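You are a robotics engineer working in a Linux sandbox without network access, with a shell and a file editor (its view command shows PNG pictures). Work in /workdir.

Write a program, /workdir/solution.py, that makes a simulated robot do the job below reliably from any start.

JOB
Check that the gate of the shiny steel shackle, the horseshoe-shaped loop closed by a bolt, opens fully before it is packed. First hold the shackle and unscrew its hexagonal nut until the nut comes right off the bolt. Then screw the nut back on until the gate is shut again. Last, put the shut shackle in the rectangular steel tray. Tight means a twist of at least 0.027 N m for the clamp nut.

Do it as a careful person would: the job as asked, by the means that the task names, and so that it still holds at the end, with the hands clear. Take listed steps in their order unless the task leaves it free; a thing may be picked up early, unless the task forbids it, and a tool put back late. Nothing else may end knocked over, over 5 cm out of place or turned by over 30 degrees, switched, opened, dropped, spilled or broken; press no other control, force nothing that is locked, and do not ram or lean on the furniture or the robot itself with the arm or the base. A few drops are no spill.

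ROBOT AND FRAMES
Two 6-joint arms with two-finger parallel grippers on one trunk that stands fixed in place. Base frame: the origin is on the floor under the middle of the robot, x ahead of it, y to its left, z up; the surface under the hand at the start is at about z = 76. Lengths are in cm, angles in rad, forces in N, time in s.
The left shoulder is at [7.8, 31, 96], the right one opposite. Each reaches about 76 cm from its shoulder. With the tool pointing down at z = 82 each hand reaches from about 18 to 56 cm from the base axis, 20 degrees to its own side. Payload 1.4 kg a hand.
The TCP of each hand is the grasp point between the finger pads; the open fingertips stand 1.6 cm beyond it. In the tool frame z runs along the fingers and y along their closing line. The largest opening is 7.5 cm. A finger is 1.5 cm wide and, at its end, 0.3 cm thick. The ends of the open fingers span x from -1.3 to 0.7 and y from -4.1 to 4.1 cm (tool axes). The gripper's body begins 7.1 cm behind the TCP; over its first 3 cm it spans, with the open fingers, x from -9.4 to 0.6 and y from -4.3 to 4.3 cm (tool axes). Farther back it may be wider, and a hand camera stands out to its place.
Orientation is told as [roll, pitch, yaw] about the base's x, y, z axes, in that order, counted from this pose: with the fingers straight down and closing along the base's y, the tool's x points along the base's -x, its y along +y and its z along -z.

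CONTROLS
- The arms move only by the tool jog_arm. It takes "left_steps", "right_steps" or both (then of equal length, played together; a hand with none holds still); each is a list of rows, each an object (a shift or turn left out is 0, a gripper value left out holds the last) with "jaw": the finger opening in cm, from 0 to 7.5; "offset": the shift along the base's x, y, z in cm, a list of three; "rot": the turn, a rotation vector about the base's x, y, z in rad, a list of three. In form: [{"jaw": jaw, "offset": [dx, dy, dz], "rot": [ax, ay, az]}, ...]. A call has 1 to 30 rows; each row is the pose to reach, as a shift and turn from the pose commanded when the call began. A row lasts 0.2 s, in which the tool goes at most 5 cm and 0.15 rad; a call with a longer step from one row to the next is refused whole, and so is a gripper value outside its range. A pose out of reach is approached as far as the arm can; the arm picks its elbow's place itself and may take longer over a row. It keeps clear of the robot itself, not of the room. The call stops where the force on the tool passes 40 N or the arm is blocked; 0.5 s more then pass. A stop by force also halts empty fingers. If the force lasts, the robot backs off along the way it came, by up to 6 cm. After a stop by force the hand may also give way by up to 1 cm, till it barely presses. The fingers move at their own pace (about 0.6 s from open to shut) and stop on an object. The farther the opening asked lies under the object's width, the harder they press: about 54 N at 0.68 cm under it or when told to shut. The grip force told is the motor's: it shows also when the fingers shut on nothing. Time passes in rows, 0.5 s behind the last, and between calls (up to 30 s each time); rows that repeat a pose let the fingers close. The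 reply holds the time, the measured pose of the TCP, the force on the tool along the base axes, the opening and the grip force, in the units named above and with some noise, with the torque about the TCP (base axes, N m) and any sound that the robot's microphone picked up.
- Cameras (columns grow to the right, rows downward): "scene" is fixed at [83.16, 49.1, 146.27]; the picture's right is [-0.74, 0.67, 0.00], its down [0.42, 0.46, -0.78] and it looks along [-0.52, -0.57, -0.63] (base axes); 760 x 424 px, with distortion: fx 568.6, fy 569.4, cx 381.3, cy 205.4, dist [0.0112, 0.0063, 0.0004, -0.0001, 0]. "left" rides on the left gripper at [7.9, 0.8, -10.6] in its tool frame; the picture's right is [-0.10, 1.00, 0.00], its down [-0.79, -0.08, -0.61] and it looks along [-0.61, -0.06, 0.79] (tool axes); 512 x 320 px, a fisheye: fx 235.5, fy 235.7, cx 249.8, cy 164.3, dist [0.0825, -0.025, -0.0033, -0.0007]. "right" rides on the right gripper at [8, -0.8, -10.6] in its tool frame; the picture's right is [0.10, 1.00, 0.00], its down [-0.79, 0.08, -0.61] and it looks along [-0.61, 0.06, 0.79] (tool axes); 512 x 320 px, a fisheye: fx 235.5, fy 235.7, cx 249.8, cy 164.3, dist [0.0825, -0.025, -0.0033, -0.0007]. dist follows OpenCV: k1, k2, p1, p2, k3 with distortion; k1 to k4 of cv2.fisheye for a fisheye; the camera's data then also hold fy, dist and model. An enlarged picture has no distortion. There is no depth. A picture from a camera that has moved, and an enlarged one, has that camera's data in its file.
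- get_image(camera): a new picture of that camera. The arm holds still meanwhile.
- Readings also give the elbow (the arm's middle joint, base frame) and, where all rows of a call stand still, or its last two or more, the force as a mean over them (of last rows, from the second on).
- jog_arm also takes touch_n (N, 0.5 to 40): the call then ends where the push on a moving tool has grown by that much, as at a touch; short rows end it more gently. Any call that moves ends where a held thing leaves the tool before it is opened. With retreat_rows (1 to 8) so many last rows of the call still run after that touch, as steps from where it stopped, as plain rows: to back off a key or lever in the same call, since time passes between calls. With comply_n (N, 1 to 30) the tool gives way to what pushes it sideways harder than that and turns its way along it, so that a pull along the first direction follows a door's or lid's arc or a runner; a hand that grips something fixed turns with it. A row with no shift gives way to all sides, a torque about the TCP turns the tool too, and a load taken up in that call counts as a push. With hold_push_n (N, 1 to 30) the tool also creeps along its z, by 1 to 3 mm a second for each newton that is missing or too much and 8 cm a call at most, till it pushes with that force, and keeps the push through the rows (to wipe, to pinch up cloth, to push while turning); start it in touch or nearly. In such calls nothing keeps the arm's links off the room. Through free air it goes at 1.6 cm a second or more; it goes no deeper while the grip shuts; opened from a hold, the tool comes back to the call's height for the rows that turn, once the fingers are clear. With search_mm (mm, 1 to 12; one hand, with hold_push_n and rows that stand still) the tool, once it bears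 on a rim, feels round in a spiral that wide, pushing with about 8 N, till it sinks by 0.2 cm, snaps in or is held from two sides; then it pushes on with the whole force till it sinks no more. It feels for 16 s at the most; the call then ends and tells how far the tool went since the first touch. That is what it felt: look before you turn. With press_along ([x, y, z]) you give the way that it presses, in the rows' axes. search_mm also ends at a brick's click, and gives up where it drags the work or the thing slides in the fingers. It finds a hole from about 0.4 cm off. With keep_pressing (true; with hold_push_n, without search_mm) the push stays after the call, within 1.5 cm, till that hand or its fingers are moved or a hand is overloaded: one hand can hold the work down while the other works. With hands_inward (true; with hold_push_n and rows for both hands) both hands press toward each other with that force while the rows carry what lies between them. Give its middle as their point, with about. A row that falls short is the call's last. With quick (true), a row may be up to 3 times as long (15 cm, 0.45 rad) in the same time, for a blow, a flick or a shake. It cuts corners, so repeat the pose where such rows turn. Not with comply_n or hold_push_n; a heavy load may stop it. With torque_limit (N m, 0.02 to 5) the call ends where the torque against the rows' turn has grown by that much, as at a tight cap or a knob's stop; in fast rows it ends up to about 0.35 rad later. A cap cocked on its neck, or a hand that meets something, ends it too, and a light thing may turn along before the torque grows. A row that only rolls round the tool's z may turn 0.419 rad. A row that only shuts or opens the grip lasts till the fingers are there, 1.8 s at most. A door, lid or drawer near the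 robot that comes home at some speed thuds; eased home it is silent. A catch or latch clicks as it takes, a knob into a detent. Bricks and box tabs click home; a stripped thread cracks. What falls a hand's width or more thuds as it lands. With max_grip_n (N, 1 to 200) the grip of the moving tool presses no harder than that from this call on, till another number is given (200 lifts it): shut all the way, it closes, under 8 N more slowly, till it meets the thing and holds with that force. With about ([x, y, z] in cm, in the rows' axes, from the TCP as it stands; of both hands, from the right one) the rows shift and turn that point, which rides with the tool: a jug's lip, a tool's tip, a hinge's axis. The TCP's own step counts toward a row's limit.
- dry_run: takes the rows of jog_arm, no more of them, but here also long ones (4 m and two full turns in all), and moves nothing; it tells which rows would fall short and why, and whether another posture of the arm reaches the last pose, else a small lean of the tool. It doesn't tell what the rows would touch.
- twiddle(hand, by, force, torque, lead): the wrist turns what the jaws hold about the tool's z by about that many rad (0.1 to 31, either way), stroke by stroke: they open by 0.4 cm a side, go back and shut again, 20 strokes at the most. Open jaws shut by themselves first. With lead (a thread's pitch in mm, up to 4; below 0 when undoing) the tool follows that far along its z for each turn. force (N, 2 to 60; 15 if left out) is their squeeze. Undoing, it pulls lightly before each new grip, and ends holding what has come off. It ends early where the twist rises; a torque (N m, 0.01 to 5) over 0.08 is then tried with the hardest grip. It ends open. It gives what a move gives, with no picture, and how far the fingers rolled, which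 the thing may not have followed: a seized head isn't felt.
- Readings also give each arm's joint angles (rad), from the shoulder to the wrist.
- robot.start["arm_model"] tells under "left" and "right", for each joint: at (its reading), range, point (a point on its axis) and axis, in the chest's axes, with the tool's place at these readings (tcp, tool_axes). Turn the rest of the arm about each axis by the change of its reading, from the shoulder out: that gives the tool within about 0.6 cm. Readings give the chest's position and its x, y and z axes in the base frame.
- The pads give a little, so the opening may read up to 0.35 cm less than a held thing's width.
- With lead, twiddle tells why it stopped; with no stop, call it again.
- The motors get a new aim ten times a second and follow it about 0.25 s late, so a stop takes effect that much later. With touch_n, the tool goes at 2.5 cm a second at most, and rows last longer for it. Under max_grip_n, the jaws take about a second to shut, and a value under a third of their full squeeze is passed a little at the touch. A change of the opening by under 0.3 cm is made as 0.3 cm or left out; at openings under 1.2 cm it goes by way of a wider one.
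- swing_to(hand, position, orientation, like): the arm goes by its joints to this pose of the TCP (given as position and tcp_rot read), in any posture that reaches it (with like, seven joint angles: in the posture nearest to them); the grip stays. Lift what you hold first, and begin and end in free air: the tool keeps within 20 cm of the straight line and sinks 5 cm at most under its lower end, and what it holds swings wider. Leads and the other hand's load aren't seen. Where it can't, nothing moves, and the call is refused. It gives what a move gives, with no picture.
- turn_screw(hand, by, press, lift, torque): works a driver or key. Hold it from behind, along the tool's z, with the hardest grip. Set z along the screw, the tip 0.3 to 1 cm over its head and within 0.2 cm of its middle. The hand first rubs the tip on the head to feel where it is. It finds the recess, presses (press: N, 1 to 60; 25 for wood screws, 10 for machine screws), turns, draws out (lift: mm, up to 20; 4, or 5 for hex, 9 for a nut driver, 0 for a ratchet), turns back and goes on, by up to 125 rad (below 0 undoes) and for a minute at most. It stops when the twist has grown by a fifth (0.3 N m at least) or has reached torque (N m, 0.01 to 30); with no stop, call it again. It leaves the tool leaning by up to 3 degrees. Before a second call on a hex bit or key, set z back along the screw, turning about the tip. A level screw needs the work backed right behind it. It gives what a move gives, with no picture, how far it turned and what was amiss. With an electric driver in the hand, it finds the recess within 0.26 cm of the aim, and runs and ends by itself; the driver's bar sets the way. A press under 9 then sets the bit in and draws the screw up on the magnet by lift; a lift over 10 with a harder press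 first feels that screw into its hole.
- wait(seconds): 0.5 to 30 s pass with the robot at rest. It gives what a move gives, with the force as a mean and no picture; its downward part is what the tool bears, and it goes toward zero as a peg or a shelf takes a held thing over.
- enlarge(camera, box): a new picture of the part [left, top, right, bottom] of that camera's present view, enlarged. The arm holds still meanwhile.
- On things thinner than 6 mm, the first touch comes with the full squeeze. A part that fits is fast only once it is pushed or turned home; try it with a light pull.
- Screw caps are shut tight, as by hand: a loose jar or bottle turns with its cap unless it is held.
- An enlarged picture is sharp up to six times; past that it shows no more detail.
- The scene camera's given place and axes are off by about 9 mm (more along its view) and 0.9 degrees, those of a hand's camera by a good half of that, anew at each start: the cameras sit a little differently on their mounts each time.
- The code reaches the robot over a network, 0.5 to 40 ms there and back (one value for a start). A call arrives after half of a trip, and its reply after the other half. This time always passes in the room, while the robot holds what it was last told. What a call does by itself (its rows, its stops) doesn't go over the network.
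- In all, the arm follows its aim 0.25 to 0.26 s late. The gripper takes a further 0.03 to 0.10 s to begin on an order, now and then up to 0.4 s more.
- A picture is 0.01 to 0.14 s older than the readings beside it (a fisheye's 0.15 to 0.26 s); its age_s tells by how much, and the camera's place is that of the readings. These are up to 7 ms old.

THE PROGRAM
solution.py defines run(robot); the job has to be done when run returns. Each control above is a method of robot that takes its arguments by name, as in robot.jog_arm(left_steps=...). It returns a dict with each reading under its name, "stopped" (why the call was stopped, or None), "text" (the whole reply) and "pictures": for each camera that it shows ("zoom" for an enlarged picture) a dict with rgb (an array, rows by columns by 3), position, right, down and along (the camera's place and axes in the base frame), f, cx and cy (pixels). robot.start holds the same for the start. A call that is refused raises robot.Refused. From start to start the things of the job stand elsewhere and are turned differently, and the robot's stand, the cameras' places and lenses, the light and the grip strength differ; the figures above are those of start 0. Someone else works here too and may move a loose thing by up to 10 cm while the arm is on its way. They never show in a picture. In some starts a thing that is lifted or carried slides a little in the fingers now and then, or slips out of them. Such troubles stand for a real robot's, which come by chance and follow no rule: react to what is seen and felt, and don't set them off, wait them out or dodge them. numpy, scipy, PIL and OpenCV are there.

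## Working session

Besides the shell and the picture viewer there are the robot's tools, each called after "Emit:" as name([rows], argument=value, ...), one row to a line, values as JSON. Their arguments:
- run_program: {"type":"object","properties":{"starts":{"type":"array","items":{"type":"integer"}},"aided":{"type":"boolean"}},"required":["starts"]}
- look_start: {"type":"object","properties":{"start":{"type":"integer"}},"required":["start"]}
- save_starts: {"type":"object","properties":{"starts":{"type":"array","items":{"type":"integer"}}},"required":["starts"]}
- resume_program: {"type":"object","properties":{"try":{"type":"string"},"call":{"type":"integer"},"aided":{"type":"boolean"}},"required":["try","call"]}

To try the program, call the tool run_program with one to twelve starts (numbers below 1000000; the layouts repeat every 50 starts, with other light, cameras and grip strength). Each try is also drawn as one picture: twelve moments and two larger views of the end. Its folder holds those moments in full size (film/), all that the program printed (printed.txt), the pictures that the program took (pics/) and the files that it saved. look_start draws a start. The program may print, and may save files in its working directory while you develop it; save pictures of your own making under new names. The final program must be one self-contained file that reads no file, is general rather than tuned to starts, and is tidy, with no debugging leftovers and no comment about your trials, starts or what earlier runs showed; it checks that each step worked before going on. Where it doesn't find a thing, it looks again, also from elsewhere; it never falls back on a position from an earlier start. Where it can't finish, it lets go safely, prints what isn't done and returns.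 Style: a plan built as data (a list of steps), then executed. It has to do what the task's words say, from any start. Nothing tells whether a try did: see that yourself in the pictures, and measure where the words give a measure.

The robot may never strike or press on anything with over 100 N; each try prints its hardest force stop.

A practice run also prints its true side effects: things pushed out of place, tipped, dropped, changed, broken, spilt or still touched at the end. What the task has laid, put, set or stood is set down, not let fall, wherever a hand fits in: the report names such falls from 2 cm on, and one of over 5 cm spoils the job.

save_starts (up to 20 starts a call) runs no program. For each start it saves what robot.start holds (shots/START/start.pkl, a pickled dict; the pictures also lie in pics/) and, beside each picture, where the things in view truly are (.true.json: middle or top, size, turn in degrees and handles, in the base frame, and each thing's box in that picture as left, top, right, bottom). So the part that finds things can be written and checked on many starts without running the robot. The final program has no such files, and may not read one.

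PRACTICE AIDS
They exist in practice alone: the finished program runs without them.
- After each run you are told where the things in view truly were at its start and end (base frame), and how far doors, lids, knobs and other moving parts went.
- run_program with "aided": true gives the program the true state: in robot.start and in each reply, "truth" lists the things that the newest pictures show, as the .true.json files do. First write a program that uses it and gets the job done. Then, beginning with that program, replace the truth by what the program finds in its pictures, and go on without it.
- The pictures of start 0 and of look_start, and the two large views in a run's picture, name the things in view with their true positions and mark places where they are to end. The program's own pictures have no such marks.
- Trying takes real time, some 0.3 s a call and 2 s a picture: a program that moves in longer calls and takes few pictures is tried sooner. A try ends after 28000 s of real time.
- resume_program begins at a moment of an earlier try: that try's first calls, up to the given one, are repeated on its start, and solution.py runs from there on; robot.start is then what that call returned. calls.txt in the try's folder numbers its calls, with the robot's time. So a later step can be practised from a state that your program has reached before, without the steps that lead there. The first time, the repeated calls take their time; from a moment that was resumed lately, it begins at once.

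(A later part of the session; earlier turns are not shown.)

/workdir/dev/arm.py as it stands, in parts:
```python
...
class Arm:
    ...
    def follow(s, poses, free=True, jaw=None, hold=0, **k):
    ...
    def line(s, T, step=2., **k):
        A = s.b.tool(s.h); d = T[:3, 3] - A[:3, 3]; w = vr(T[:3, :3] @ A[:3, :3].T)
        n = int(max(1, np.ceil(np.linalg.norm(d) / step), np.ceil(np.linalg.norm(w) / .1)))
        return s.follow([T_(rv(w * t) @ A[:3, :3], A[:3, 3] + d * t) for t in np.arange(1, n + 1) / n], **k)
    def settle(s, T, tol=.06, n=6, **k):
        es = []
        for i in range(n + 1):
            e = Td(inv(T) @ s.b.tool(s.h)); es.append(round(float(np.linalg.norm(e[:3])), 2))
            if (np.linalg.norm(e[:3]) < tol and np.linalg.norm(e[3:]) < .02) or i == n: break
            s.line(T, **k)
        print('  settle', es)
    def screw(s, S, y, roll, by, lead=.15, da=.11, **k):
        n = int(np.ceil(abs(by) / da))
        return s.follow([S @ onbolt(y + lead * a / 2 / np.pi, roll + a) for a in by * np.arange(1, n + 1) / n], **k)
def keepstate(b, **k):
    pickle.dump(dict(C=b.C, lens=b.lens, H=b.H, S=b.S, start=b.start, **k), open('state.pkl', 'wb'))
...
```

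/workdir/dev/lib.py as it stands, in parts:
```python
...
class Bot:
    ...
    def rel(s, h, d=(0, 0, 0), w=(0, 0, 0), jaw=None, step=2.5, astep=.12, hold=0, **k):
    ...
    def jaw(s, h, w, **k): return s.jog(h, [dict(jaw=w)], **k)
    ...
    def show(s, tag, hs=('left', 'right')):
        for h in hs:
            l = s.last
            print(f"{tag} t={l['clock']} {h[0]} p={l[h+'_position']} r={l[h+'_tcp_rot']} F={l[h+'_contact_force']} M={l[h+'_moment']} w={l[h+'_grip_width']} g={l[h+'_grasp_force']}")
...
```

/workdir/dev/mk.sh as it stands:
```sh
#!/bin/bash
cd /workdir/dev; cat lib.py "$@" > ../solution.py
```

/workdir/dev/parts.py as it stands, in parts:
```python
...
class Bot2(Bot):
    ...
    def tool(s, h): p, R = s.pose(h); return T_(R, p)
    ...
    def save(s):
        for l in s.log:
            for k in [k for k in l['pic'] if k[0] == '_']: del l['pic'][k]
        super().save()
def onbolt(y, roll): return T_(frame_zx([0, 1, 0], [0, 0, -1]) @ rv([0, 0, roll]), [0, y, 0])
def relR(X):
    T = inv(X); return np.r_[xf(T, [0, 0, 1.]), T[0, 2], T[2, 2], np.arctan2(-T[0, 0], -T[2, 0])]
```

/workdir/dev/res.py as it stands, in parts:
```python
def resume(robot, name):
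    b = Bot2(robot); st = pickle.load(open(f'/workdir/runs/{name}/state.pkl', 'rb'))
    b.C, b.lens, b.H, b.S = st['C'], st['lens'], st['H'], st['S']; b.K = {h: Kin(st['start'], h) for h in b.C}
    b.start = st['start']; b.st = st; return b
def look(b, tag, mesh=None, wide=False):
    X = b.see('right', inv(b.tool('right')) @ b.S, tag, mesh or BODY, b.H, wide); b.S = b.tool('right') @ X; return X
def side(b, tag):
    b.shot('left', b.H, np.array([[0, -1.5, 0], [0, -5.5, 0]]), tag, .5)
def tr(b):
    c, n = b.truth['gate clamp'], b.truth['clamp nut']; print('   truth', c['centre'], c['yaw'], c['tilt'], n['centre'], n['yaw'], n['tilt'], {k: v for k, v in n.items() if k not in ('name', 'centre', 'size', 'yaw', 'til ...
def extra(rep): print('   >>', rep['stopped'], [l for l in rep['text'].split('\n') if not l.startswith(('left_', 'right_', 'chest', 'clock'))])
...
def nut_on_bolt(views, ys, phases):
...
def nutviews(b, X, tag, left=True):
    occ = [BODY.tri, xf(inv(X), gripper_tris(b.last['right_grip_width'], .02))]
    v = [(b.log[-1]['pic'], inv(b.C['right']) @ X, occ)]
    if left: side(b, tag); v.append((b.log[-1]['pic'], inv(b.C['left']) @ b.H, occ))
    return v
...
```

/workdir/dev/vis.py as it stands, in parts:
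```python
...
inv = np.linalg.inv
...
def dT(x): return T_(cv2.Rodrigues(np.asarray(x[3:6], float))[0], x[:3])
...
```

```bash
cd /workdir/dev; cat vis.py parts.py
```

```text
def T_(R=None, p=(0, 0, 0)):
    T = np.eye(4); T[:3, :3] = np.eye(3) if R is None else R; T[:3, 3] = p; return T
inv = np.linalg.inv
def xf(T, P): return np.asarray(P, float) @ T[:3, :3].T + T[:3, 3]
def dT(x): return T_(cv2.Rodrigues(np.asarray(x[3:6], float))[0], x[:3])
def Td(T): return np.r_[T[:3, 3], vr(T[:3, :3])]
def camT(pic): return T_(Rot.from_matrix(camR(pic)).as_matrix(), pic['position'])
def loft(rings, caps=True):
    n = len(rings[0]); V = np.vstack(rings); F = []
    for k in range(len(rings) - 1):
        F += [[k * n + i, k * n + (i + 1) % n, (k + 1) * n + (i + 1) % n, (k + 1) * n + i] for i in range(n)]
    F += [list(range(n))[::-1], list(range(len(V) - n, len(V)))]
    vol = sum(np.dot(V[f[0]], np.cross(V[f[i]], V[f[i + 1]])) for f in F for i in range(1, len(f) - 1))
    return V, [f if vol > 0 else f[::-1] for f in F]
def lathe(profile, n, phase=0.):
    a = phase + np.arange(n) * 2 * np.pi / n
    return loft([np.c_[r * np.cos(a), np.full(n, y), r * np.sin(a)] for r, y in profile])
class Mesh:
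    def __init__(s, parts, sharp=.9):
        V = []; F = []; part = []
        for k, (v, f) in enumerate(parts):
            F += [[i + len(V) for i in g] for g in f]; V += list(v); part += [k] * len(v)
        s.V = V = np.array(V); s.part = np.array(part)
        s.N = np.array([unit(np.cross(V[f], np.roll(V[f], -1, 0)).sum(0)) for f in F])
        s.tri = V[np.array([[f[0], f[i], f[i + 1]] for f in F for i in range(1, len(f) - 1)])]
        side = {(f[i - 1], f[i]): k for k, f in enumerate(F) for i in range(len(f))}
        s.E = np.array([[i, j, k, side[j, i]] for (i, j), k in side.items() if i < j])
        s.sharp = (s.N[s.E[:, 2]] * s.N[s.E[:, 3]]).sum(1) < np.cos(sharp)
    def outline(s, eye, gap=.2, others=()):
        to = eye - s.V[s.E[:, 0]]
        a, b = ((to * s.N[s.E[:, k]]).sum(1) > 0 for k in (2, 3))
        E = s.E[(a != b) | (s.sharp & a)]
        L = np.linalg.norm(s.V[E[:, 0]] - s.V[E[:, 1]], axis=1)
        n = np.round(L / gap + .1).astype(int); E = np.repeat(E, n, 0)
        t = np.concatenate([(np.arange(k) + .5) / max(k, 1) for k in n])[:, None]
        D = s.V[E[:, 1]] - s.V[E[:, 0]]; P = s.V[E[:, 0]] + t * D
        ok = ~hidden(P, eye, np.concatenate([s.tri, *others]))
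        return P[ok], (D / np.linalg.norm(D, axis=1, keepdims=True))[ok], E[ok], t[ok]
def hidden(P, eye, tri):
    a, b, c = (tri - eye).transpose(1, 0, 2); n = np.cross(b - a, c - a); d = (n * a).sum(1)
    a, b, c, n, d = (x[d < 0] for x in (a, b, c, n, d))
    r = (P - eye); r = r * (1 - .06 / np.linalg.norm(r, axis=1, keepdims=True))
    return ((r @ np.cross(a, b).T < 0) & (r @ np.cross(b, c).T < 0) & (r @ np.cross(c, a).T < 0) & (r @ n.T < d)).any(1)
def prep(pic, blur=.8):
    if '_g' not in pic:
        g = cv2.GaussianBlur(np.log(pic['rgb'].astype(np.float32) + 40), (0, 0), blur)
        pic['_g'] = g; pic['_l'] = cv2.GaussianBlur(pic['rgb'].astype(np.float32), (0, 0), blur)
    return pic['_l']
def normals2d(pic, T, P, D):
    uv = proj_cam(pic, xf(T, P)); t = proj_cam(pic, xf(T, P + .01 * D)) - uv
    t /= np.linalg.norm(t, axis=1, keepdims=True) + 1e-12
    return uv, t[:, ::-1] * [1, -1]
def profiles(pic, uv, n, reach):
    g = prep(pic); k = np.arange(-reach - 2, reach + 3); t = n[:, ::-1] * [-1, 1]; S = 0
    for a in (-2, 0, 2):
        q = ((uv + a * t)[:, None] + k[None, :, None] * n[:, None]).astype(np.float32)
        S = S + cv2.remap(g, q[..., 0], q[..., 1], cv2.INTER_LINEAR, borderMode=cv2.BORDER_REPLICATE) / 3
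    G = (S[:, 2:] - S[:, :-2]) / 2; m = G.mean(2)
    return np.sqrt(m ** 2 + 4 * ((G - m[..., None]) ** 2).mean(2))
def snap(pic, uv, n, reach):
    G = profiles(pic, uv, n, reach); m = G[:, 1:-1]; k = np.arange(-reach, reach + 1)
    sc = np.where((m >= G[:, :-2]) & (m > G[:, 2:]), m / (m + 6), 0) * np.exp(-.5 * (k / (.7 * reach)) ** 2)
    j = sc.argmax(1); i = np.arange(len(j)); a, b, c = G[i, j], G[i, j + 1], G[i, j + 2]
    off = k[j] + np.clip(.5 * (a - c) / np.minimum(a - 2 * b + c, -1e-6), -.5, .5)
    H, W = pic['rgb'].shape[:2]
    w = np.where(sc[i, j] > 0, b * b / (b * b + 9), 0) * ((uv > 3) & (uv < [W - 4, H - 4])).all(1)
    return off, w
def refine(pic, mesh, T, reaches=(20, 14, 10, 7, 5, 3, 3), sig=(2, 2, 2, .2, .2, .2), gap=.2, others=lambda T: ()):
    T0 = T; W0 = 1 / np.asarray(sig, float) ** 2
    for reach in reaches:
        P, D, _, _ = mesh.outline(inv(T)[:3, 3], gap, others(T))
        uv, n = normals2d(pic, T, P, D); off, w = snap(pic, uv, n, reach)
        A = np.stack([((proj_cam(pic, xf(T @ dT(e * 1e-4), P)) - uv) * n).sum(1) / 1e-4 for e in np.eye(6)], 1)
        x = np.zeros(6); x0 = Td(inv(T0) @ T); c = max(reach / 4, .7)
        for it in range(6):
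            ww = w / (1 + ((off - A @ x) / (c * (3 if it == 0 else 1.5))) ** 2) ** 2 / (c * c * 4)
            x = np.linalg.solve(A.T @ (A * ww[:, None]) + np.diag(W0), A.T @ (ww * off) - W0 * x0)
        T = T @ dT(x)
    r = off - A @ x
    return T, float((w * np.exp(-.5 * r * r)).mean())
def slide(pic, mesh, T, reach, gap=.2, others=()):
    prep(pic); g = cv2.resize(pic['_g'], None, fx=.5, fy=.5, interpolation=cv2.INTER_AREA).mean(2)
    gx, gy = cv2.Sobel(g, -1, 1, 0) / 8, cv2.Sobel(g, -1, 0, 1) / 8; m = gx * gx + gy * gy + .03 ** 2
    r = reach // 2; F = [np.pad(cv2.GaussianBlur(f, (0, 0), 1.2), r) for f in ((gx * gx - gy * gy) / m, 2 * gx * gy / m)]
    P, D, _, _ = mesh.outline(inv(T)[:3, 3], gap, others); uv, n = normals2d(pic, T, P, D)
    S = np.zeros((2 * r + 1, 2 * r + 1), np.float32)
    for (u, v), (a, b) in zip(np.round(uv / 2 - .25).astype(int), n):
        if 0 <= u < g.shape[1] and 0 <= v < g.shape[0]:
            S += (a * a - b * b) * F[0][v:v + 2 * r + 1, u:u + 2 * r + 1] + 2 * a * b * F[1][v:v + 2 * r + 1, u:u + 2 * r + 1]
    dv, du = np.unravel_index(S.argmax(), S.shape); c = uv.mean(0)
    a, b = rays_cam(pic, [c, c + 2 * np.array([du - r, dv - r])])
    return T_(rv(np.cross(a, b))) @ T, S.max() / len(P)
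def draw(pic, items, scale=1):
    im = cv2.resize(pic['rgb'], None, fx=scale, fy=scale, interpolation=cv2.INTER_CUBIC)
    for (P, T), col in zip(items, [(255, 0, 0), (0, 255, 0), (0, 200, 255), (255, 255, 0), (255, 0, 255)] * 3):
        for u, v in proj_cam(pic, xf(T, P)): cv2.circle(im, (int(((u + .5) * scale - .5) * 16), int(((v + .5) * scale - .5) * 16)), 18, col, -1, cv2.LINE_AA, 4)
    return im
OUTER = [[-1.207, 2.11], [-0.013, 2.12], [2.278, 1.766], [3.221, 1.876], [4.082, 2.554], [5.194, 2.857], [6.34, 2.695], [7.343, 2.087], [8.006, 1.138], [8.243, 0.0]]
INNER = [[-1.201, 1.775], [-0.019, 1.786], [2.246, 1.435], [3.352, 1.567], [4.228, 2.258], [5.216, 2.526], [6.232, 2.384], [7.111, 1.846], [7.702, 1.009], [7.909, 0.0]]
def body_parts():
    O, I = [np.vstack([a, a[-2::-1] * [1, -1]]) for a in map(np.array, (OUTER, INNER))]; h = 1.104
    return [loft([np.array([[*o, h], [*i, h], [*i, -h], [*o, -h]]) for o, i in zip(O, I)]),
            lathe([(1.474, -1.724), (1.598, -1.6), (1.598, 1.6), (1.474, 1.724)], 32),
            lathe([(.336, -3.709), (.439, -3.606), (.439, -2.1)], 20), lathe([(.842, 2.183), (.842, 2.702)], 6)]
BODY = Mesh(body_parts()); SHUT = Mesh(body_parts() + [lathe([(.889, -2.948), (.889, -2.3)], 6)])
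NUT = Mesh([lathe([(.889, -.324), (.889, .324)], 6)])
EDGE = np.array([(0.64, 2.39, -5.08), (0.64, 0.765, -1.25), (0.65, 0.27, 1.56), (0.6, 0.0, 1.51), (-0.44, 0.0, 1.5), (-1.71, 0.0, 0.09), (-5.48, 0.26, -4.04)])
def finger_outline(w, gap=.12):
    P = []; D = []
    for sg in (1, -1):
        Y = (EDGE + [0, w / 2, 0]) * [1, sg, 1]
        for i in range(len(Y) - 1 if w > 3 else 3):
            n = max(2, int(np.linalg.norm(Y[i + 1] - Y[i]) / gap)); t = (np.arange(n) + .5) / n
            P += list(Y[i] + t[:, None] * (Y[i + 1] - Y[i])); D += [unit(Y[i + 1] - Y[i]) * sg] * n
    return np.array(P), np.array(D)
def gripper_tris(w, m=.08):
    parts = []
    for sg in (1, -1):
        parts.append(loft([np.array([[.65 + m, sg * (w / 2 - m), z], [.65 + m, sg * (w / 2 + t + m), z], [xb - m, sg * (w / 2 + t + m), z], [xb - m, sg * (w / 2 - m), z]])
                           for z, xb, t in [(1.55 + m, -.44, .27), (-1.25, -2.95, .77), (-7.1, -8.3, 3.2)]]))
    parts.append(loft([np.array([[.6, 4.3, z], [.6, -4.3, z], [-9.4, -4.3, z], [-9.4, 4.3, z]]) for z in (-7.1, -10)]))
    return Mesh(parts).tri
def samp(im, uv): return cv2.remap(im, uv[..., 0].astype(np.float32), uv[..., 1].astype(np.float32), cv2.INTER_LINEAR, borderMode=cv2.BORDER_REPLICATE)
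def fit_mount(C0, views):
    T = inv(C0); data = []
    for pic, w in views:
        P, D = finger_outline(w, .25); g = cv2.GaussianBlur(pic['rgb'].astype(np.float32).mean(2), (0, 0), 1.5)
        data.append((pic, np.log(np.clip(g, 25, 110)), xf(T, P), normals2d(pic, T, P, D)[1]))
    best = np.zeros(3)
    for st, n in ((.25, 7), (.12, 3), (.05, 3)):
        cand = best + st * np.mgrid[-n:n + 1, -n:n + 1, -5:6].reshape(3, -1).T * [1, 1, 1.8]; s = 0
        for pic, g, P, nn in data:
            uv = proj_cam(pic, P + cand[:, None]); k = max(1.5, st * pic['f'] / 13)
            s = s + (samp(g, uv + k * nn) - samp(g, uv - k * nn)).mean(1)
        best = cand[np.argmax(np.abs(s))]
    T = T_(None, best) @ T; pr = 1 / np.array([.5, .5, .8, .01, .01, .01]) ** 2
    for reach in (8, 6, 4, 3, 3, 2):
        A = []; B = []; W = []
        for pic, w in views:
            P, D = finger_outline(w); uv, n = normals2d(pic, T, P, D); off, ww = snap(pic, uv, n, reach)
            A.append(np.stack([((proj_cam(pic, xf(dT(e * 1e-4) @ T, P)) - uv) * n).sum(1) / 1e-4 for e in np.eye(6)], 1)); B.append(off); W.append(ww)
        A = np.vstack(A); b = np.concatenate(B); w = np.concatenate(W); d = np.zeros(6)
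        for it in range(5):
            ww = w / (1 + ((b - A @ d) / (reach if it == 0 else reach / 3)) ** 2) ** 2
            d = np.linalg.solve(A.T @ (A * ww[:, None]) + np.diag(pr), A.T @ (ww * b) - pr * Td(T @ C0))
        T = dT(d) @ T
    return inv(T), float((w * np.exp(-.5 * (b - A @ d) ** 2)).mean())
def search(pic, mesh, T, reach, turns, scales=(.94, 1, 1.06), keep=4, others=lambda T: ()):
    best = []
    for w in turns:
        for sc in scales:
            T1 = T @ dT([0, 0, 0, *w]); T1[:3, 3] *= sc; best.append(slide(pic, mesh, T1, reach, .3, others(T1)))
    best.sort(key=lambda b: -b[1])
    return max((refine(pic, mesh, b[0], (16, 12, 9, 7, 5, 4, 3, 3), others=others) for b in best[:keep]), key=lambda r: r[1])
TURNS = [(0, 0, 0)] + [tuple(s * .08 * e) for e in np.eye(3) for s in (1, -1)]
class Bot2(Bot):
    def __init__(s, robot):
        super().__init__(robot); s.C = {}; s.C0 = {}; s.lens = {}
    def tool(s, h): p, R = s.pose(h); return T_(R, p)
    def go(s, h, T, **k): return s.goto(h, T[:3, 3], T[:3, :3], **k)
    def calib(s, h):
        views = []
        for w in (4, 7.5):
            s.jog(h, [dict(jaw=w)] * 2); pic = s.zoom(h, [150, 72, 350, 272], 'cal'); views.append((pic, s.last[h + '_grip_width']))
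        s.C0[h] = inv(s.tool(h)) @ camT(pic); s.C[h], sc = fit_mount(s.C0[h], views); print('calib', h, Td(inv(s.C0[h]) @ s.C[h]), round(sc, 2))
        s.lens[h] = {k: v for k, v in s.r.start['pictures'][h].items() if k != 'rgb'}
    def shot(s, h, X, P, tag, pad=1.):
        uv = proj_cam(s.lens[h], xf(inv(s.C[h]) @ X, P)); lo, hi = uv.min(0), uv.max(0); half = min(160, (hi - lo).max() / 2 + pad * 16)
        u, v = np.clip((lo + hi) / 2, half, [512 - half, 320 - half])
        return s.zoom(h, [u - half, v - half, u + half, v + half], tag)
    def see(s, h, X, tag, mesh=None, held=None, wide=True):
        mesh = mesh or SHUT
        pic = s.shot(h, X, mesh.V, tag, 2 if wide else .7); own = xf(inv(s.C[h]), gripper_tris(s.last[h + '_grip_width']))
        ex = [] if held is None else [xf(inv(held), gripper_tris(s.last['left_grip_width']))]
        oth = lambda T: [xf(inv(T), own)] + ex
        T, sc = search(pic, mesh, inv(s.C[h]) @ X, 110, TURNS, others=oth) if wide else search(pic, mesh, inv(s.C[h]) @ X, 50, TURNS[:1], (.97, 1, 1.03), 2, others=oth)
        Y = s.C[h] @ T; print('see', tag, h, round(sc, 2), 'pose', Td(inv(Y) @ T_(R0)) if h == 'left' else relR(Y), 'd', Td(inv(X) @ Y))
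        s.log[-1].update(T=T, P=mesh.outline(inv(T)[:3, 3], .2, oth(T))[0], X=Y, X0=X, held=held, C=s.C[h], sc=sc)
        return Y
    def save(s):
        for l in s.log:
            for k in [k for k in l['pic'] if k[0] == '_']: del l['pic'][k]
        super().save()
def onbolt(y, roll): return T_(frame_zx([0, 1, 0], [0, 0, -1]) @ rv([0, 0, roll]), [0, y, 0])
def relR(X):
    T = inv(X); return np.r_[xf(T, [0, 0, 1.]), T[0, 2], T[2, 2], np.arctan2(-T[0, 0], -T[2, 0])]
```

```bash
cd /workdir/dev; cat res.py arm.py; echo ------; cat e4.py; echo ------; cat e8.py; echo ------; cat e10.py; echo -----; cat L.py; cat ov.py
```

```text
def resume(robot, name):
    b = Bot2(robot); st = pickle.load(open(f'/workdir/runs/{name}/state.pkl', 'rb'))
    b.C, b.lens, b.H, b.S = st['C'], st['lens'], st['H'], st['S']; b.K = {h: Kin(st['start'], h) for h in b.C}
    b.start = st['start']; b.st = st; return b
def look(b, tag, mesh=None, wide=False):
    X = b.see('right', inv(b.tool('right')) @ b.S, tag, mesh or BODY, b.H, wide); b.S = b.tool('right') @ X; return X
def side(b, tag):
    b.shot('left', b.H, np.array([[0, -1.5, 0], [0, -5.5, 0]]), tag, .5)
def tr(b):
    c, n = b.truth['gate clamp'], b.truth['clamp nut']; print('   truth', c['centre'], c['yaw'], c['tilt'], n['centre'], n['yaw'], n['tilt'], {k: v for k, v in n.items() if k not in ('name', 'centre', 'size', 'yaw', 'tilt', 'foot_top_z')})
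def extra(rep): print('   >>', rep['stopped'], [l for l in rep['text'].split('\n') if not l.startswith(('left_', 'right_', 'chest', 'clock'))])
def grads(pic):
    if '_x' not in pic:
        prep(pic); g = pic['_g'].mean(2); pic['_x'] = np.dstack([cv2.Sobel(g, -1, 1, 0), cv2.Sobel(g, -1, 0, 1)]) / 8
    return pic['_x']
def edge_score(pic, uv, n):
    G = samp(grads(pic), uv); a = (G * n).sum(-1) ** 2; m = (G * G).sum(-1)
    return np.maximum(4 * a - 3 * m, 0) / (m + .02 ** 2)
def nut_on_bolt(views, ys, phases):
    S = np.zeros((len(phases), len(ys)))
    for i, ph in enumerate(phases):
        cnt = 0
        for pic, T, occ in views:
            N = T_(rv([0, ph, 0]), [0, ys.mean(), 0])
            P, D, _, _ = NUT.outline(inv(T @ N)[:3, 3], .08, [xf(inv(N), o) for o in occ])
            if len(P) == 0: continue
            n = normals2d(pic, T @ N, P, D)[1]
            uv = proj_cam(pic, xf(T @ N, P + (ys - ys.mean())[:, None, None] * [0, 1, 0]))
            S[i] += edge_score(pic, uv, n).sum(1); cnt += len(P)
        S[i] /= cnt
    i, j = np.unravel_index(S.argmax(), S.shape); return np.array([ys[j], phases[i], S[i, j]])
def nutviews(b, X, tag, left=True):
    occ = [BODY.tri, xf(inv(X), gripper_tris(b.last['right_grip_width'], .02))]
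    v = [(b.log[-1]['pic'], inv(b.C['right']) @ X, occ)]
    if left: side(b, tag); v.append((b.log[-1]['pic'], inv(b.C['left']) @ b.H, occ))
    return v
def helix(b, by, lead, **k):
    n = int(np.ceil(abs(by) / .145)); z = b.tool('right')[:3, 2]
    return b.jog('right', [dict(offset=(z * lead * by / 2 / np.pi * (i + 1) / n).tolist(), rot=(z * by * (i + 1) / n).tolist()) for i in range(n)], **k)
BAND = np.array([.0032, .0095, .0062, .004, .004, .003])
class Arm:
    def __init__(s, b, h):
        s.b, s.h, s.K = b, h, b.K[h]; s.bias = np.zeros(6); s.rebase()
    def now(s): return s.K.ik(*s.b.pose(s.h), s.b.q(s.h))[0]
    def rebase(s): s.cmd = s.now() + s.bias
    def follow(s, poses, free=True, jaw=None, hold=0, **k):
        q = s.now(); p0, R0_ = s.K.fk(s.cmd); rows = []
        for T in poses:
            qn = s.K.ik(T[:3, 3], T[:3, :3], q)[0]; cmd = qn + s.bias + BAND * np.tanh((qn - q) / .0015); q = qn
            p, R = s.K.fk(cmd); rows.append(dict(offset=(p - p0).tolist(), rot=vr(R @ R0_.T).tolist()))
            if jaw is not None: rows[-1]['jaw'] = jaw
        rep = s.b.jog(s.h, rows + rows[-1:] * hold, **k); s.cmd = cmd
        if rep['stopped']: print('  STOP', rep['stopped']); s.rebase()
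        elif free:
            sl = s.cmd - s.now() - s.bias; s.bias += sl - np.clip(sl, -BAND, BAND)
        return rep
    def line(s, T, step=2., **k):
        A = s.b.tool(s.h); d = T[:3, 3] - A[:3, 3]; w = vr(T[:3, :3] @ A[:3, :3].T)
        n = int(max(1, np.ceil(np.linalg.norm(d) / step), np.ceil(np.linalg.norm(w) / .1)))
        return s.follow([T_(rv(w * t) @ A[:3, :3], A[:3, 3] + d * t) for t in np.arange(1, n + 1) / n], **k)
    def settle(s, T, tol=.06, n=6, **k):
        es = []
        for i in range(n + 1):
            e = Td(inv(T) @ s.b.tool(s.h)); es.append(round(float(np.linalg.norm(e[:3])), 2))
            if (np.linalg.norm(e[:3]) < tol and np.linalg.norm(e[3:]) < .02) or i == n: break
            s.line(T, **k)
        print('  settle', es)
    def screw(s, S, y, roll, by, lead=.15, da=.11, **k):
        n = int(np.ceil(abs(by) / da))
        return s.follow([S @ onbolt(y + lead * a / 2 / np.pi, roll + a) for a in by * np.arange(1, n + 1) / n], **k)
def keepstate(b, **k):
    pickle.dump(dict(C=b.C, lens=b.lens, H=b.H, S=b.S, start=b.start, **k), open('state.pkl', 'wb'))
def ring_nut(ro=.866, ri=.481, h=.345):
    a = np.arange(6) * np.pi / 3
    V = np.vstack([np.c_[r * np.cos(a), np.full(6, y), r * np.sin(a)] for r, y in [(ro, -h), (ro, h), (ri, h), (ri, -h)]])
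    return V, [[k * 6 + i, (k + 1) % 4 * 6 + i, (k + 1) % 4 * 6 + (i + 1) % 6, k * 6 + (i + 1) % 6] for k in range(4) for i in range(6)]
NUT = Mesh([ring_nut()])
def refine_multi(views, mesh, Y, sig, reaches=(8, 6, 4, 3, 3), gap=.06, Y0=None):
    Y0 = Y if Y0 is None else Y0; W0 = 1 / np.asarray(sig, float) ** 2
    for reach in reaches:
        A = []; B = []; W = []
        for pic, T, occ in views:
            P, D, _, _ = mesh.outline(inv(T @ Y)[:3, 3], gap, [xf(inv(Y), o) for o in occ])
            if len(P) == 0: continue
            uv, n = normals2d(pic, T @ Y, P, D); off, w = snap(pic, uv, n, reach)
            A.append(np.stack([((proj_cam(pic, xf(T @ Y @ dT(e * 1e-4), P)) - uv) * n).sum(1) / 1e-4 for e in np.eye(6)], 1)); B.append(off); W.append(w)
        A = np.vstack(A); off = np.concatenate(B); w = np.concatenate(W); x = np.zeros(6); x0 = Td(inv(Y0) @ Y); c = max(reach / 4, .7)
        for it in range(6):
            ww = w / (1 + ((off - A @ x) / (c * (3 if it == 0 else 1.5))) ** 2) ** 2 / (c * c * 4)
            x = np.linalg.solve(A.T @ (A * ww[:, None]) + np.diag(W0), A.T @ (ww * off) - W0 * x0)
        Y = Y @ dT(x)
    return Y, float((w * np.exp(-.5 * (off - A @ x) ** 2)).mean())
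def free_nut(views, Y):
    best = None
    G = np.mgrid[-.3:.31:.04, -.4:.41:.04, -.3:.31:.04].reshape(3, -1).T
    for ph in np.arange(0, 1.04, .07):
        N = Y @ dT([0, 0, 0, 0, ph, 0]); S = 0; cnt = 0
        for pic, T, occ in views:
            P, D, _, _ = NUT.outline(inv(T @ N)[:3, 3], .2, [xf(inv(N), o) for o in occ])
            if len(P) == 0: continue
            S = S + edge_score(pic, proj_cam(pic, xf(T @ N, P + G[:, None])), normals2d(pic, T @ N, P, D)[1]).sum(1); cnt += len(P)
        if best is None or S.max() / cnt > best[0]: best = (S.max() / cnt, N @ T_(None, G[S.argmax()]))
    return refine_multi(views, NUT, best[1], (.3, .3, .3, .05, .1, .05), (5, 4, 3, 3))
------
def run(robot):
    b = Bot2(robot); K = {h: Kin(robot.start, h) for h in ('left', 'right')}
    try:
        c = np.array(b.truth['gate clamp']['centre']); S = T_(rv([0, .06, 0]), c + [-3.3, .43, .2])
        G = T_(rv([0, -.55, 0]) @ R0, [4.75, 0, .75])
        b.calib('right')
        b.go('left', T_(None, [0, 0, 7]) @ S @ G, hold=1); b.calib('left')
        X = b.see('left', inv(b.tool('left')) @ S, 'hover')
        b.go('left', b.tool('left') @ X @ T_(None, [0, 0, 3]) @ G, hold=1); S = b.tool('left') @ inv(G) @ T_(None, [0, 0, -3])
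        X = b.see('left', inv(b.tool('left')) @ S, 'near')
        b.go('left', b.tool('left') @ X @ G, hold=1, step=.7); b.show('down', ['left'])
        X = b.see('left', inv(G), 'at')
        b.jaw('left', 0); b.show('shut', ['left'])
        b.rel('left', [0, 0, 6], hold=1); b.show('lift', ['left'])
        H = b.see('left', inv(G), 'lift')
        W = T_(rv([0, 0, -.6]) @ rv([-.6, 0, 0]) @ rv([0, -.1, 0]), [48, 4, 93])
        b.go('right', W @ onbolt(-14, 1.), fix=0, jaw=3)
        b.go('left', W @ inv(H), fix=0, hold=1); b.show('present')
        H = b.see('left', H, 'present'); S = b.tool('left') @ H
        for y, roll in [(-8, 1.), (-6.5, 1.), (-6.5, 2), (-6.5, 1), (-6.5, 0), (-6.5, -1.), (-6.5, 1.047)]:
            b.go('right', S @ onbolt(y, roll), hold=1)
            X = b.see('right', inv(b.tool('right')) @ S, 'r', held=H); S = b.tool('right') @ X
        print(b.truth['gate clamp'], b.truth['clamp nut'])
        b.pic('scene', 'end')
        pickle.dump(dict(C=b.C, lens=b.lens, H=H, S=S, start={k: v for k, v in robot.start.items() if k != 'pictures'}), open('state.pkl', 'wb'))
        b.rel('right')
    finally:
        b.save()
------
def run(robot):
    b = resume(robot, '008_start1'); ny = b.st['ny']; ph = b.st['ph']; a = Arm(b, 'right')
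    try:
        for k in range(16):
            y = min(-3.87, ny - .7)
            for it in range(3):
                a.settle(b.S @ onbolt(y, ph)); X = look(b, 'in'); e = relR(X)
                if np.abs(e[:3] - [0, y + 1, 0]).max() < .1: break
            b.jaw('right', 0, max_grip_n=30)
            by = -np.pi if ny > -3.55 else -2.094
            a.screw(b.S, y, ph, by, free=False); b.show('turn', ['right']); y += .15 * by / 2 / np.pi
            X = look(b, 'out'); r = nut_on_bolt(nutviews(b, X, 'out')[:1], ny + np.arange(-.5, .2, .01), np.arange(0, 1.047, .04))
            print('NUT', k, r); ny = r[0]; tr(b)
            if ny < -3.45:
                S = b.S; a.line(S @ onbolt(y - .8, ph + by), free=False, hold=1); b.show('pull')
                X = look(b, 'pull'); r = nut_on_bolt(nutviews(b, X, 'pull')[:1], ny + np.arange(-1., .2, .01), np.arange(0, 1.047, .04)); print('NUT pull', r); tr(b)
                if r[0] < ny - .2 or relR(X)[1] - 1 < y - .4: break
                a.line(S @ onbolt(y, ph + by), free=False); b.S = S
            b.jaw('right', 2.7); a.screw(b.S, y, ph + by, -by, 0)
        keepstate(b, ny=ny, ph=ph, y=y, cmd=a.cmd, bias=a.bias); b.rel('right')
    finally:
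        b.save()
------
def run(robot):
    b = resume(robot, '012_start1'); a = Arm(b, 'right'); a.cmd, a.bias = b.st['cmd'], b.st['bias']
    N = dT([.11, .012, .75, 0, .03, 0]); roll = -.6
    try:
        for off in [(0, 0), (.15, 0), (0, .15), (-.25, 0), (0, -.25), (.35, 0), (0, .4), (0, 0)]:
            tg = lambda y: b.S @ T_(None, [off[0], 0, off[1]]) @ onbolt(y, roll) @ inv(N)
            for it in range(2):
                a.settle(tg(-4.45), n=4); X = look(b, 'gap')
            p0 = (inv(X) @ N)[:3, 3]; L0 = b.tool('left')
            if off == (0, 0): keepstate(b, cmd=a.cmd, bias=a.bias); b.pic('scene')
            a.line(tg(-3.9), step=.15, free=False); p1 = (inv(look(b, 'mid')) @ N)[:3, 3]
            rep = a.line(tg(-3.1), step=.15, free=False); S = b.S; p2 = (inv(look(b, 'push')) @ N)[:3, 3]; side(b, 'push'); b.S = S
            print('INS', off, p0, p1, p2, 'left', Td(inv(L0) @ b.tool('left'))[:3], b.last['right_contact_force']); extra(rep)
            a.line(tg(-4.6), step=.4, free=False)
    finally:
        b.save()
-----
exec(open('/workdir/dev/lib.py').read()); exec(open('/workdir/dev/vis.py').read())
import glob, json, sys
from mont import mont
def load(name): return pickle.load(open(glob.glob(f'/workdir/runs/{name}/log.pkl')[0], 'rb'))
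exec(open('/workdir/dev/parts.py').read())
exec(open('/workdir/dev/res.py').read());exec(open('/workdir/dev/arm.py').read())
from L import *
Lg=load(sys.argv[1]);sel=sys.argv[2];size=int(sys.argv[4]) if len(sys.argv)>4 else 480
idx=[i for i,l in enumerate(Lg) if any(s in l['tag'] for s in sel.split(','))] if not sel[0].isdigit() else list(map(int,sel.split(',')))
mont([draw(Lg[i]['pic'],[(Lg[i]['P'],Lg[i]['T'])] if 'T' in Lg[i] and len(sys.argv)<6 else []) for i in idx],'../pics/m.png',int(sys.argv[3]),size,[f"{i} {Lg[i]['tag']}" for i in idx])
```

```bash
cd /workdir; ls runs/013_start1; sed -n 380,410p runs/013_start1/calls.txt | cut -c1-200; tail -30 runs/013_start1/printed.txt | cut -c1-300; cat dev/t2.py; cat dev/mont.py; cat shots/1/pics/000_scene.true.json | head -c 2500
```

```text
calls.txt
film
film.png
log.pkl
pics
printed.txt
solution.py
state.pkl
380 374.2 s enlarge
381 375.0 s jog_arm
382 375.8 s jog_arm
383 376.6 s jog_arm
384 377.3 s jog_arm
385 377.3 s enlarge
386 378.7 s jog_arm
387 378.7 s enlarge
388 380.8 s jog_arm
389 380.8 s enlarge
390 380.9 s enlarge
391 382.1 s jog_arm
392 382.8 s jog_arm
393 383.5 s jog_arm
394 384.3 s jog_arm
395 385.0 s jog_arm
396 385.0 s enlarge
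397 385.9 s jog_arm
398 386.6 s jog_arm
399 386.6 s enlarge
400 386.8 s get_image
401 388.1 s jog_arm
402 388.1 s enlarge
403 390.1 s jog_arm
404 390.2 s enlarge
405 390.3 s enlarge
406 391.6 s jog_arm
  settle [0.53, 0.25, 0.18, 0.16, 0.24]
see gap right 0.77 pose [ 0.202 -4.203 -0.493 -0.005  0.015 -0.595] d [-0.262  0.003  0.123  0.004 -0.003  0.009]
see mid right 0.77 pose [-0.02  -3.855 -0.506 -0.012  0.018 -0.597] d [-0.086  0.097 -0.006  0.     0.     0.002]
see push right 0.76 pose [ 0.004 -3.85  -0.515 -0.007  0.002 -0.592] d [ 0.038  0.781  0.183  0.021 -0.007  0.004]
INS (0, -0.25) [ 0.255 -4.451 -0.595] [ 0.035 -4.102 -0.608] [ 0.057 -4.1   -0.613] left [-0.179  0.613 -0.171] [-4.8, -4.0, -0.1]
   >> None ["right joints allow a turn about the tool's z of: [3.142, -0.873]"]
  settle [0.49, 0.24, 0.08, 0.16, 0.2]
see gap right 0.78 pose [ 0.028 -4.605 -0.131 -0.023  0.007 -0.595] d [ 0.255  0.412  0.082  0.01  -0.004 -0.004]
  settle [0.53, 0.04]
see gap right 0.77 pose [ 0.299 -4.204  0.157 -0.01   0.025 -0.598] d [ 0.012  0.029 -0.062 -0.001 -0.002  0.003]
see mid right 0.76 pose [ 0.291 -3.812  0.092 -0.02   0.023 -0.595] d [-0.031  0.057 -0.015  0.003 -0.001 -0.001]
see push right 0.75 pose [ 0.309 -3.815  0.085 -0.015  0.004 -0.584] d [ 0.038  0.744  0.211  0.022 -0.013  0.007]
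INS (0.35, 0) [ 0.354 -4.451  0.053] [ 0.348 -4.058 -0.011] [ 0.364 -4.064 -0.014] left [-0.323  0.675 -0.136] [-5.3, -4.9, 3.4]
   >> None ["right joints allow a turn about the tool's z of: [3.142, -0.873]"]
  settle [0.59, 0.23, 0.21, 0.26, 0.05]
see gap right 0.78 pose [-0.085 -4.257  0.396 -0.017  0.026 -0.592] d [ 0.031  0.066  0.143 -0.    -0.005 -0.005]
  settle [0.12, 0.14, 0.06, 0.08, 0.05]
see gap right 0.78 pose [-0.074 -4.218  0.461 -0.011  0.022 -0.599] d [-0.05  -0.013  0.024  0.001 -0.003  0.006]
see mid right 0.76 pose [-0.064 -3.809  0.578 -0.019  0.022 -0.597] d [ 0.008  0.013 -0.07  -0.001  0.001 -0.   ]
see push right 0.78 pose [-0.014 -3.774  0.583 -0.01   0.003 -0.591] d [ 0.061  0.605  0.115  0.019 -0.008  0.007]
INS (0, 0.4) [-0.019 -4.466  0.358] [-0.007 -4.056  0.475] [ 0.04  -4.023  0.484] left [-0.179  0.477 -0.133] [-5.4, -4.7, 1.4]
   >> None ["right joints allow a turn about the tool's z of: [3.142, -0.873]"]
  settle [0.77, 0.43, 0.22, 0.28, 0.23]
see gap right 0.79 pose [-0.258 -4.102 -0.135 -0.027  0.02  -0.595] d [ 0.108 -0.036  0.05  -0.    -0.006 -0.008]
  settle [0.32, 0.06, 0.04]
see gap right 0.79 pose [ 0.027 -4.186  0.132 -0.012  0.026 -0.601] d [-0.08   0.007  0.008  0.001  0.002  0.003]
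see mid right 0.79 pose [-0.088 -3.768  0.125 -0.017  0.025 -0.602] d [-0.052  0.06  -0.119 -0.001  0.     0.002]
see push right 0.77 pose [-0.064 -3.257  0.102 -0.016  0.021 -0.6  ] d [ 0.063  0.225  0.106  0.005 -0.005  0.003]
INS (0, 0) [ 0.082 -4.433  0.028] [-0.032 -4.015  0.022] [-0.008 -3.504 -0.001] left [-0.107  0.218 -0.104] [-4.8, -4.3, 0.3]
   >> None ["right joints allow a turn about the tool's z of: [3.142, -0.873]"]
from L import *
st=pickle.load(open('../runs/012_start1/state.pkl','rb'));C=st['C'];H=st['H']
piv=lambda a:T_(None,[5.19,0,0])@dT([0,0,0,0,a,0])@T_(None,[-5.19,0,0])
def fitH(pic):
    T=inv(C['left'])@H;P,D,_,_=BODY.outline(inv(T)[:3,3],.1);n=normals2d(pic,T,P,D)[1];A=np.arange(-.2,.2,.002)
    a=A[np.argmax([edge_score(pic,proj_cam(pic,xf(T@piv(a),P))[None],n).mean() for a in A])]
    return a,refine(pic,BODY,T@piv(a),(8,6,4,3,3),(.05,.05,.05,.005,.02,.005),.08)[0]
for r in('007','008','011'): print(r,[round(fitH(l['pic'])[0],3).item() for l in load(r+'_start1') if l['tag'].endswith('left')])
Lg=load('012_start1');VV=[]
for i in range(0,18,3):
    X=Lg[i]['X'];occ=[BODY.tri,xf(inv(X),gripper_tris(1.7,0))]
    v=[(Lg[i]['pic'],inv(C['right'])@X,occ),(Lg[i+1]['pic'],inv(C['right'])@X,occ),(Lg[i+2]['pic'],fitH(Lg[i+2]['pic'])[1],occ)]
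    Y,sc=free_nut([v[0],v[2]],inv(X)@T_(None,[0,0,.7])@inv(onbolt(0,0)))
    Y1,sc1=refine_multi(v[1:2],NUT,Y,(.5,.5,.5,.1,.1,.1));Y2,sc2=refine_multi(v[1:],NUT,Y,(.5,.5,.5,.1,.1,.1))
    print(*[f"{Td(X@y@onbolt(0,0))} {s:.2f}" for y,s in((Y,sc),(Y1,sc1),(Y2,sc2))]);VV.append((v,Y2))
a=[.885,.48,.324]
for rep in range(2):
  for k in range(3):
    xs=a[k]+np.arange(-2,3)*.008;s=[]
    for x in xs:
        a[k]=x;s.append(np.mean([refine_multi(v[1:],Mesh([ring_nut(*a)]),Y,(.5,.5,.5,.1,.1,.1),(4,3,3))[1] for v,Y in VV]))
    a[k]=xs[np.argmax(s)]
print(a,max(s))
for v,Y in VV[:3]: print([Td(C['right']@v[0][1]@refine_multi(u,Mesh([ring_nut(*a)]),Y,(.5,.5,.5,.1,.1,.1))[0]@onbolt(0,0)) for u in(v[1:],v[1:2],v[:1])])
import sys,pickle,numpy as np,cv2
def mont(ims,out,cols=3,size=None,labels=None):
    if size: ims=[cv2.resize(i,(size,int(size*i.shape[0]/i.shape[1])),interpolation=cv2.INTER_AREA) for i in ims]
    H=max(i.shape[0] for i in ims);W=max(i.shape[1] for i in ims)
    M=np.zeros((H*-(-len(ims)//cols),W*min(cols,len(ims)),3),np.uint8)
    for k,i in enumerate(ims):
        i=np.ascontiguousarray(i)
        if labels: i=i.copy();cv2.putText(i,str(labels[k]),(4,16),0,.5,(255,255,0),1)
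        M[H*(k//cols):H*(k//cols)+i.shape[0],W*(k%cols):W*(k%cols)+i.shape[1]]=i
    cv2.imwrite(out,M[...,::-1])
if __name__=='__main__':
    import glob
    L=pickle.load(open(glob.glob(f'/workdir/runs/{sys.argv[1]}*/log.pkl')[0],'rb'))
    sel=sys.argv[2]
    idx=[i for i,l in enumerate(L) if sel in l['tag']] if not sel[0].isdigit() else list(map(int,sel.split(',')))
    mont([L[i]['pic']['rgb'] for i in idx],'/workdir/pics/m.png',int(sys.argv[3]) if len(sys.argv)>3 else 3,int(sys.argv[4]) if len(sys.argv)>4 else 512,[f"{i} {L[i]['tag']}" for i in idx])
{"time_s": 0.0, "things": [{"name": "gate clamp", "centre": [57.1, 9.6, 77.4], "size": [9.8, 3.1, 6.6], "yaw": 0.0, "tilt": 90, "foot_top_z": [75.5, 79.2], "box": [481, 283, 556, 347]}, {"name": "steel tray", "centre": [41.8, -7.4, 78.0], "size": [26.0, 18.0, 4.0], "yaw": -66.0, "tilt": 0, "foot_top_z": [76.0, 80.0], "box": [236, 223, 449, 394]}, {"name": "clamp nut", "centre": [53.8, 7.5, 77.6], "size": [1.7, 1.7, 0.7], "yaw": 0.0, "tilt": 90, "foot_top_z": [76.7, 78.5], "box": [483, 300, 495, 314]}, {"name": "rusty plate", "centre": [46.9, -37.3, 76.1], "size": [18.3, 13.6, 0.3], "yaw": -135.0, "tilt": 0, "foot_top_z": [76.0, 76.3], "box": [76, 382, 241, 427]}, {"name": "scrap plate", "centre": [53.3, -30.9, 76.1], "size": [11.7, 12.9, 0.3], "yaw": -135.0, "tilt": 0, "foot_top_z": [76.0, 76.3], "box": [219, 403, 289, 426]}, {"name": "angle iron", "centre": [59.4, -25.3, 77.7], "size": [14.2, 3.5, 3.5], "yaw": 126.0, "tilt": 0, "foot_top_z": [76.0, 79.5], "box": [282, 390, 333, 426]}, {"name": "stone chip", "centre": [63.0, -23.3, 76.8], "size": [3.4, 2.6, 1.6], "yaw": -104.0, "tilt": 0, "foot_top_z": [76.0, 77.6]}, {"name": "stone chip", "centre": [64.6, -19.9, 76.7], "size": [3.0, 2.2, 1.4], "yaw": -78.0, "tilt": 0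, "foot_top_z": [76.0, 77.4]}]}
```

View /workdir/start0/pics/000_scene.png

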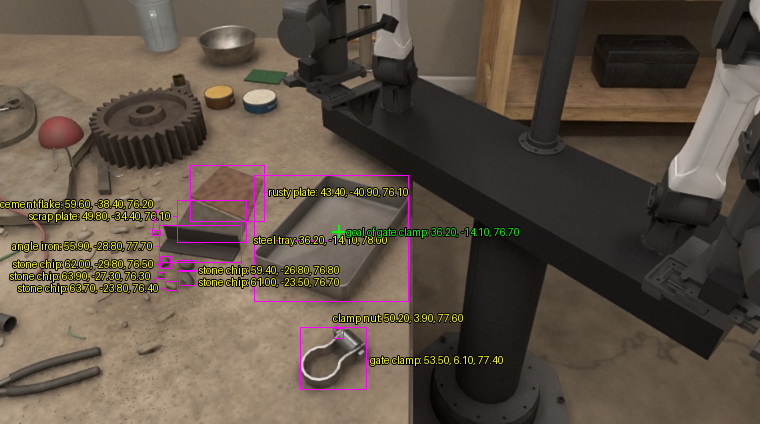

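```bash
cd /workdir/dev; cat > e11.py <<'E'
def run(robot):
    b = resume(robot, '013_start1'); a = Arm(b, 'right'); a.cmd, a.bias = b.st['cmd'], b.st['bias']
    N = dT([.11, .012, .75, 0, .03, 0]); roll = -.6
    def nut(tag, ny):
        X = look(b, tag); r = nut_on_bolt(nutviews(b, X, tag)[:1], ny + np.arange(-.6, .4, .01), np.arange(0, 1.047, .04))
        print('NUT', tag, r, 'byhand', (inv(X) @ N)[:3, 3]); b.show(tag, ['right']); return r[0]
    try:
        tg = lambda y, r=roll: b.S @ onbolt(y, r) @ inv(N)
        a.line(tg(-3.9), step=.15, free=False); look(b, 'mid'); S = b.S
        a.line(tg(-3.1), step=.15, free=False); nut('push', -3.5); b.S = S
        r0 = roll
        for r1 in (.2, 1., 2.3):
            rep = a.follow([tg(-3.1, r) for r in np.linspace(r0, r1, 14)[1:]], free=False); extra(rep); nut('turn', -3.5); b.S = S; r0 = r1
            a.line(tg(-4.2, r1), step=.3, free=False, hold=1); nut('pull', -3.5); b.S = S
            a.line(tg(-3.1, r1), step=.3, free=False, hold=1)
        a.line(tg(-3.45, r1), step=.3, free=False, hold=1)
        b.jaw('right', 2.7); a.screw(b.S, -4.15, r1, -1 - r1, 0); ny = nut('back', -3.5); tr(b)
        keepstate(b, cmd=a.cmd, bias=a.bias, ny=ny); b.rel('right')
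    finally:
        b.save()
E
./mk.sh vis.py parts.py res.py arm.py e11.py
```

```text
(no output)
```

Emit:
resume_program(try="013_start1", call=400, aided=true)

```text
start 1: the program ran to its end; ended at 419 s after 32 calls; force stops 0; side effects: gate clamp is still touched; picture: runs/014_start1/film.png
truly, at the start (base frame, cm): gate clamp middle [57.1, 9.6, 77.4], turned 0.0 degrees; steel tray middle [41.8, -7.4, 78.0], turned -66.0 degrees; clamp nut middle [53.8, 7.5, 77.6], turned 0.0 degrees; rusty plate middle [46.9, -37.3, 76.1], turned -135.0 degrees; scrap plate middle [53.3, -30.9, 76.1], turned -135.0 degrees; angle iron middle [59.4, -25.3, 77.7], turned 126.0 degrees; stone chip middle [63.0, -23.3, 76.8], turned -104.0 degrees; stone chip middle [64.6, -19.9, 76.7], turned -78.0 degrees
truly, at the end (base frame, cm): gate clamp middle [51.1, 1.7, 94.2], turned -27.0 degrees; steel tray middle [41.8, -7.4, 78.0], turned -66.0 degrees; clamp nut middle [46.6, 1.0, 94.6], turned -74.0 degrees; stone chip middle [75.5, -10.7, 76.4], turned 155.0 degrees; angle iron middle [59.4, -25.3, 77.7], turned 126.0 degrees; scrap plate middle [53.3, -30.9, 76.1], turned -135.0 degrees; stone chip middle [87.2, 7.1, 76.3], turned 24.0 degrees; sheet offcut middle [88.7, 10.6, 76.1], turned -135.0 degrees; stone chip middle [89.7, 6.2, 76.4], turned -77.0 degrees; rusty plate middle [46.9, -37.3, 76.1], turned -135.0 degrees
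507 -0.002]
push t=390.1 r p=[45.78, 0.75, 96.29] r=[-1.061, -0.57, 2.225] F=[-7.6, -5.9, 0.7] M=[0.05, -0.06, 0.0] w=1.58 g=31.3
   >> None ["right joints allow a turn about the tool's z of: [2.269, -1.745]"]
see turn right 0.76 pose [ 0.022 -3.249  0.111  0.005  0.021  0.193] d [ 0.157  0.141  0.01  -0.     0.    -0.001]
NUT turn [-3.5    0.32   0.696] byhand [-0.013 -3.497 -0.   ]
turn t=393.5 r p=[45.8, 0.71, 96.37] r=[-0.328, -1.126, 1.285] F=[-4.2, -3.4, 0.3] M=[0.11, -0.17, -0.01] w=1.58 g=31.0
see pull right 0.76 pose [ 0.024 -3.24   0.115  0.002  0.036  0.191] d [ 0.196 -0.655 -0.175 -0.015  0.004 -0.005]
NUT pull [-3.49   0.28   0.684] byhand [-0.009 -3.486 -0.   ]
pull t=395.0 r p=[45.4, 0.06, 96.6] r=[-0.325, -1.127, 1.281] F=[3.7, 3.6, -0.8] M=[-0.14, 0.03, -0.17] w=1.58 g=31.1
   >> None ["right joints allow a turn about the tool's z of: [1.571, -2.443]"]
see turn right 0.71 pose [ 0.095 -3.223  0.059  0.017  0.012  0.993] d [ 0.208  0.033  0.033  0.002 -0.002  0.002]
NUT turn [-3.47   0.08   0.641] byhand [-0.008 -3.471  0.006]
turn t=399.8 r p=[45.86, 0.58, 96.42] r=[0.925, -0.82, -0.155] F=[-1.3, -1.2, 3.0] M=[-0.01, -0.03, -0.01] w=1.58 g=30.7
see pull right 0.72 pose [ 0.101 -3.21   0.059  0.017  0.022  0.99 ] d [ 0.199 -0.674 -0.103 -0.008  0.001 -0.005]
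NUT pull [-3.46   0.08   0.619] byhand [-0.001 -3.457  0.004]
pull t=401.3 r p=[45.46, 0.04, 96.62] r=[0.925, -0.823, -0.16] F=[3.0, 2.6, -1.5] M=[-0.12, -0.05, -0.09] w=1.58 g=31.0
   >> None ["right joints allow a turn about the tool's z of: [0.175, -3.84]"]
see turn right 0.65 pose [ 0.057 -3.242 -0.059  0.017 -0.015  2.291] d [0.119 0.095 0.189 0.012 0.003 0.008]
NUT turn [-3.45   0.32   0.567] byhand [-0.022 -3.489  0.026]
turn t=406.2 r p=[45.8, 0.67, 96.39] r=[1.101, 0.335, -0.824] F=[-0.3, -2.3, 3.6] M=[-0.05, -0.03, 0.0] w=1.58 g=31.4
see pull right 0.65 pose [ 0.053 -3.255 -0.058  0.017 -0.008  2.294] d [ 0.31  -0.612 -0.065 -0.002  0.001 -0.003]
NUT pull [-3.45   0.32   0.569] byhand [-0.026 -3.503  0.026]
pull t=407.7 r p=[45.53, -0.02, 96.57] r=[1.099, 0.33, -0.836] F=[3.5, 2.4, -0.9] M=[-0.09, 0.03, -0.12] w=1.58 g=31.1
see back right 0.64 pose [ 0.063 -3.097  0.191 -0.001  0.002 -1.002] d [-0.046  0.001 -0.071  0.     0.003 -0.003]
NUT back [-3.44   0.32   0.664] byhand [ 0.149 -3.347  0.121]
back t=417.8 r p=[45.67, 0.8, 96.33] r=[-1.122, -0.204, 2.396] F=[0.7, -2.0, 0.8] M=[0.08, 0.02, 0.04] w=2.68 g=0.1
   truth [51.1, 1.7, 94.2] -27.0 62 [46.6, 1.0, 94.6] -74.0 62 {}
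```

```bash
cd /workdir/dev; tail -1 ../runs/014_start1/calls.txt; cat > e12.py <<'E'
def run(robot):
    b = resume(robot, '014_start1'); a = Arm(b, 'right'); a.cmd, a.bias = b.st['cmd'], b.st['bias']; ny = b.st['ny']; ph = -1.
    def nut(tag, ny, X=None):
        X = look(b, tag) if X is None else X; r = nut_on_bolt(nutviews(b, X, tag, False), ny + np.arange(-.3, .4, .01), np.arange(0, 1.047, .04))
        print('NUT', tag, r); return r[0]
    try:
        for k in range(14):
            y = min(-3.87, ny - .7)
            for it in range(3):
                a.settle(b.S @ onbolt(y, ph), .08, 3); X = look(b, 'in'); e = relR(X)
                if np.abs(e[:3] - [0, y + 1, 0]).max() < .12: break
            ny = nut('in', ny, X)
            if ny > -2.76: break
            b.jaw('right', 0, max_grip_n=30)
            by = np.pi
            rep = a.screw(b.S, y, ph, by, free=False, torque_limit=.06); b.show('turn', ['right']); extra(rep)
            r = relR(inv(b.tool('right')) @ b.S)[5]
            b.jaw('right', 2.7); a.screw(b.S, y, r, ph - r, 0)
        side(b, 'end'); keepstate(b, cmd=a.cmd, bias=a.bias, ny=ny); b.rel('right')
    finally:
        b.save()
E
./mk.sh vis.py parts.py res.py arm.py e12.py
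```

```text
432 418.8 s jog_arm
```

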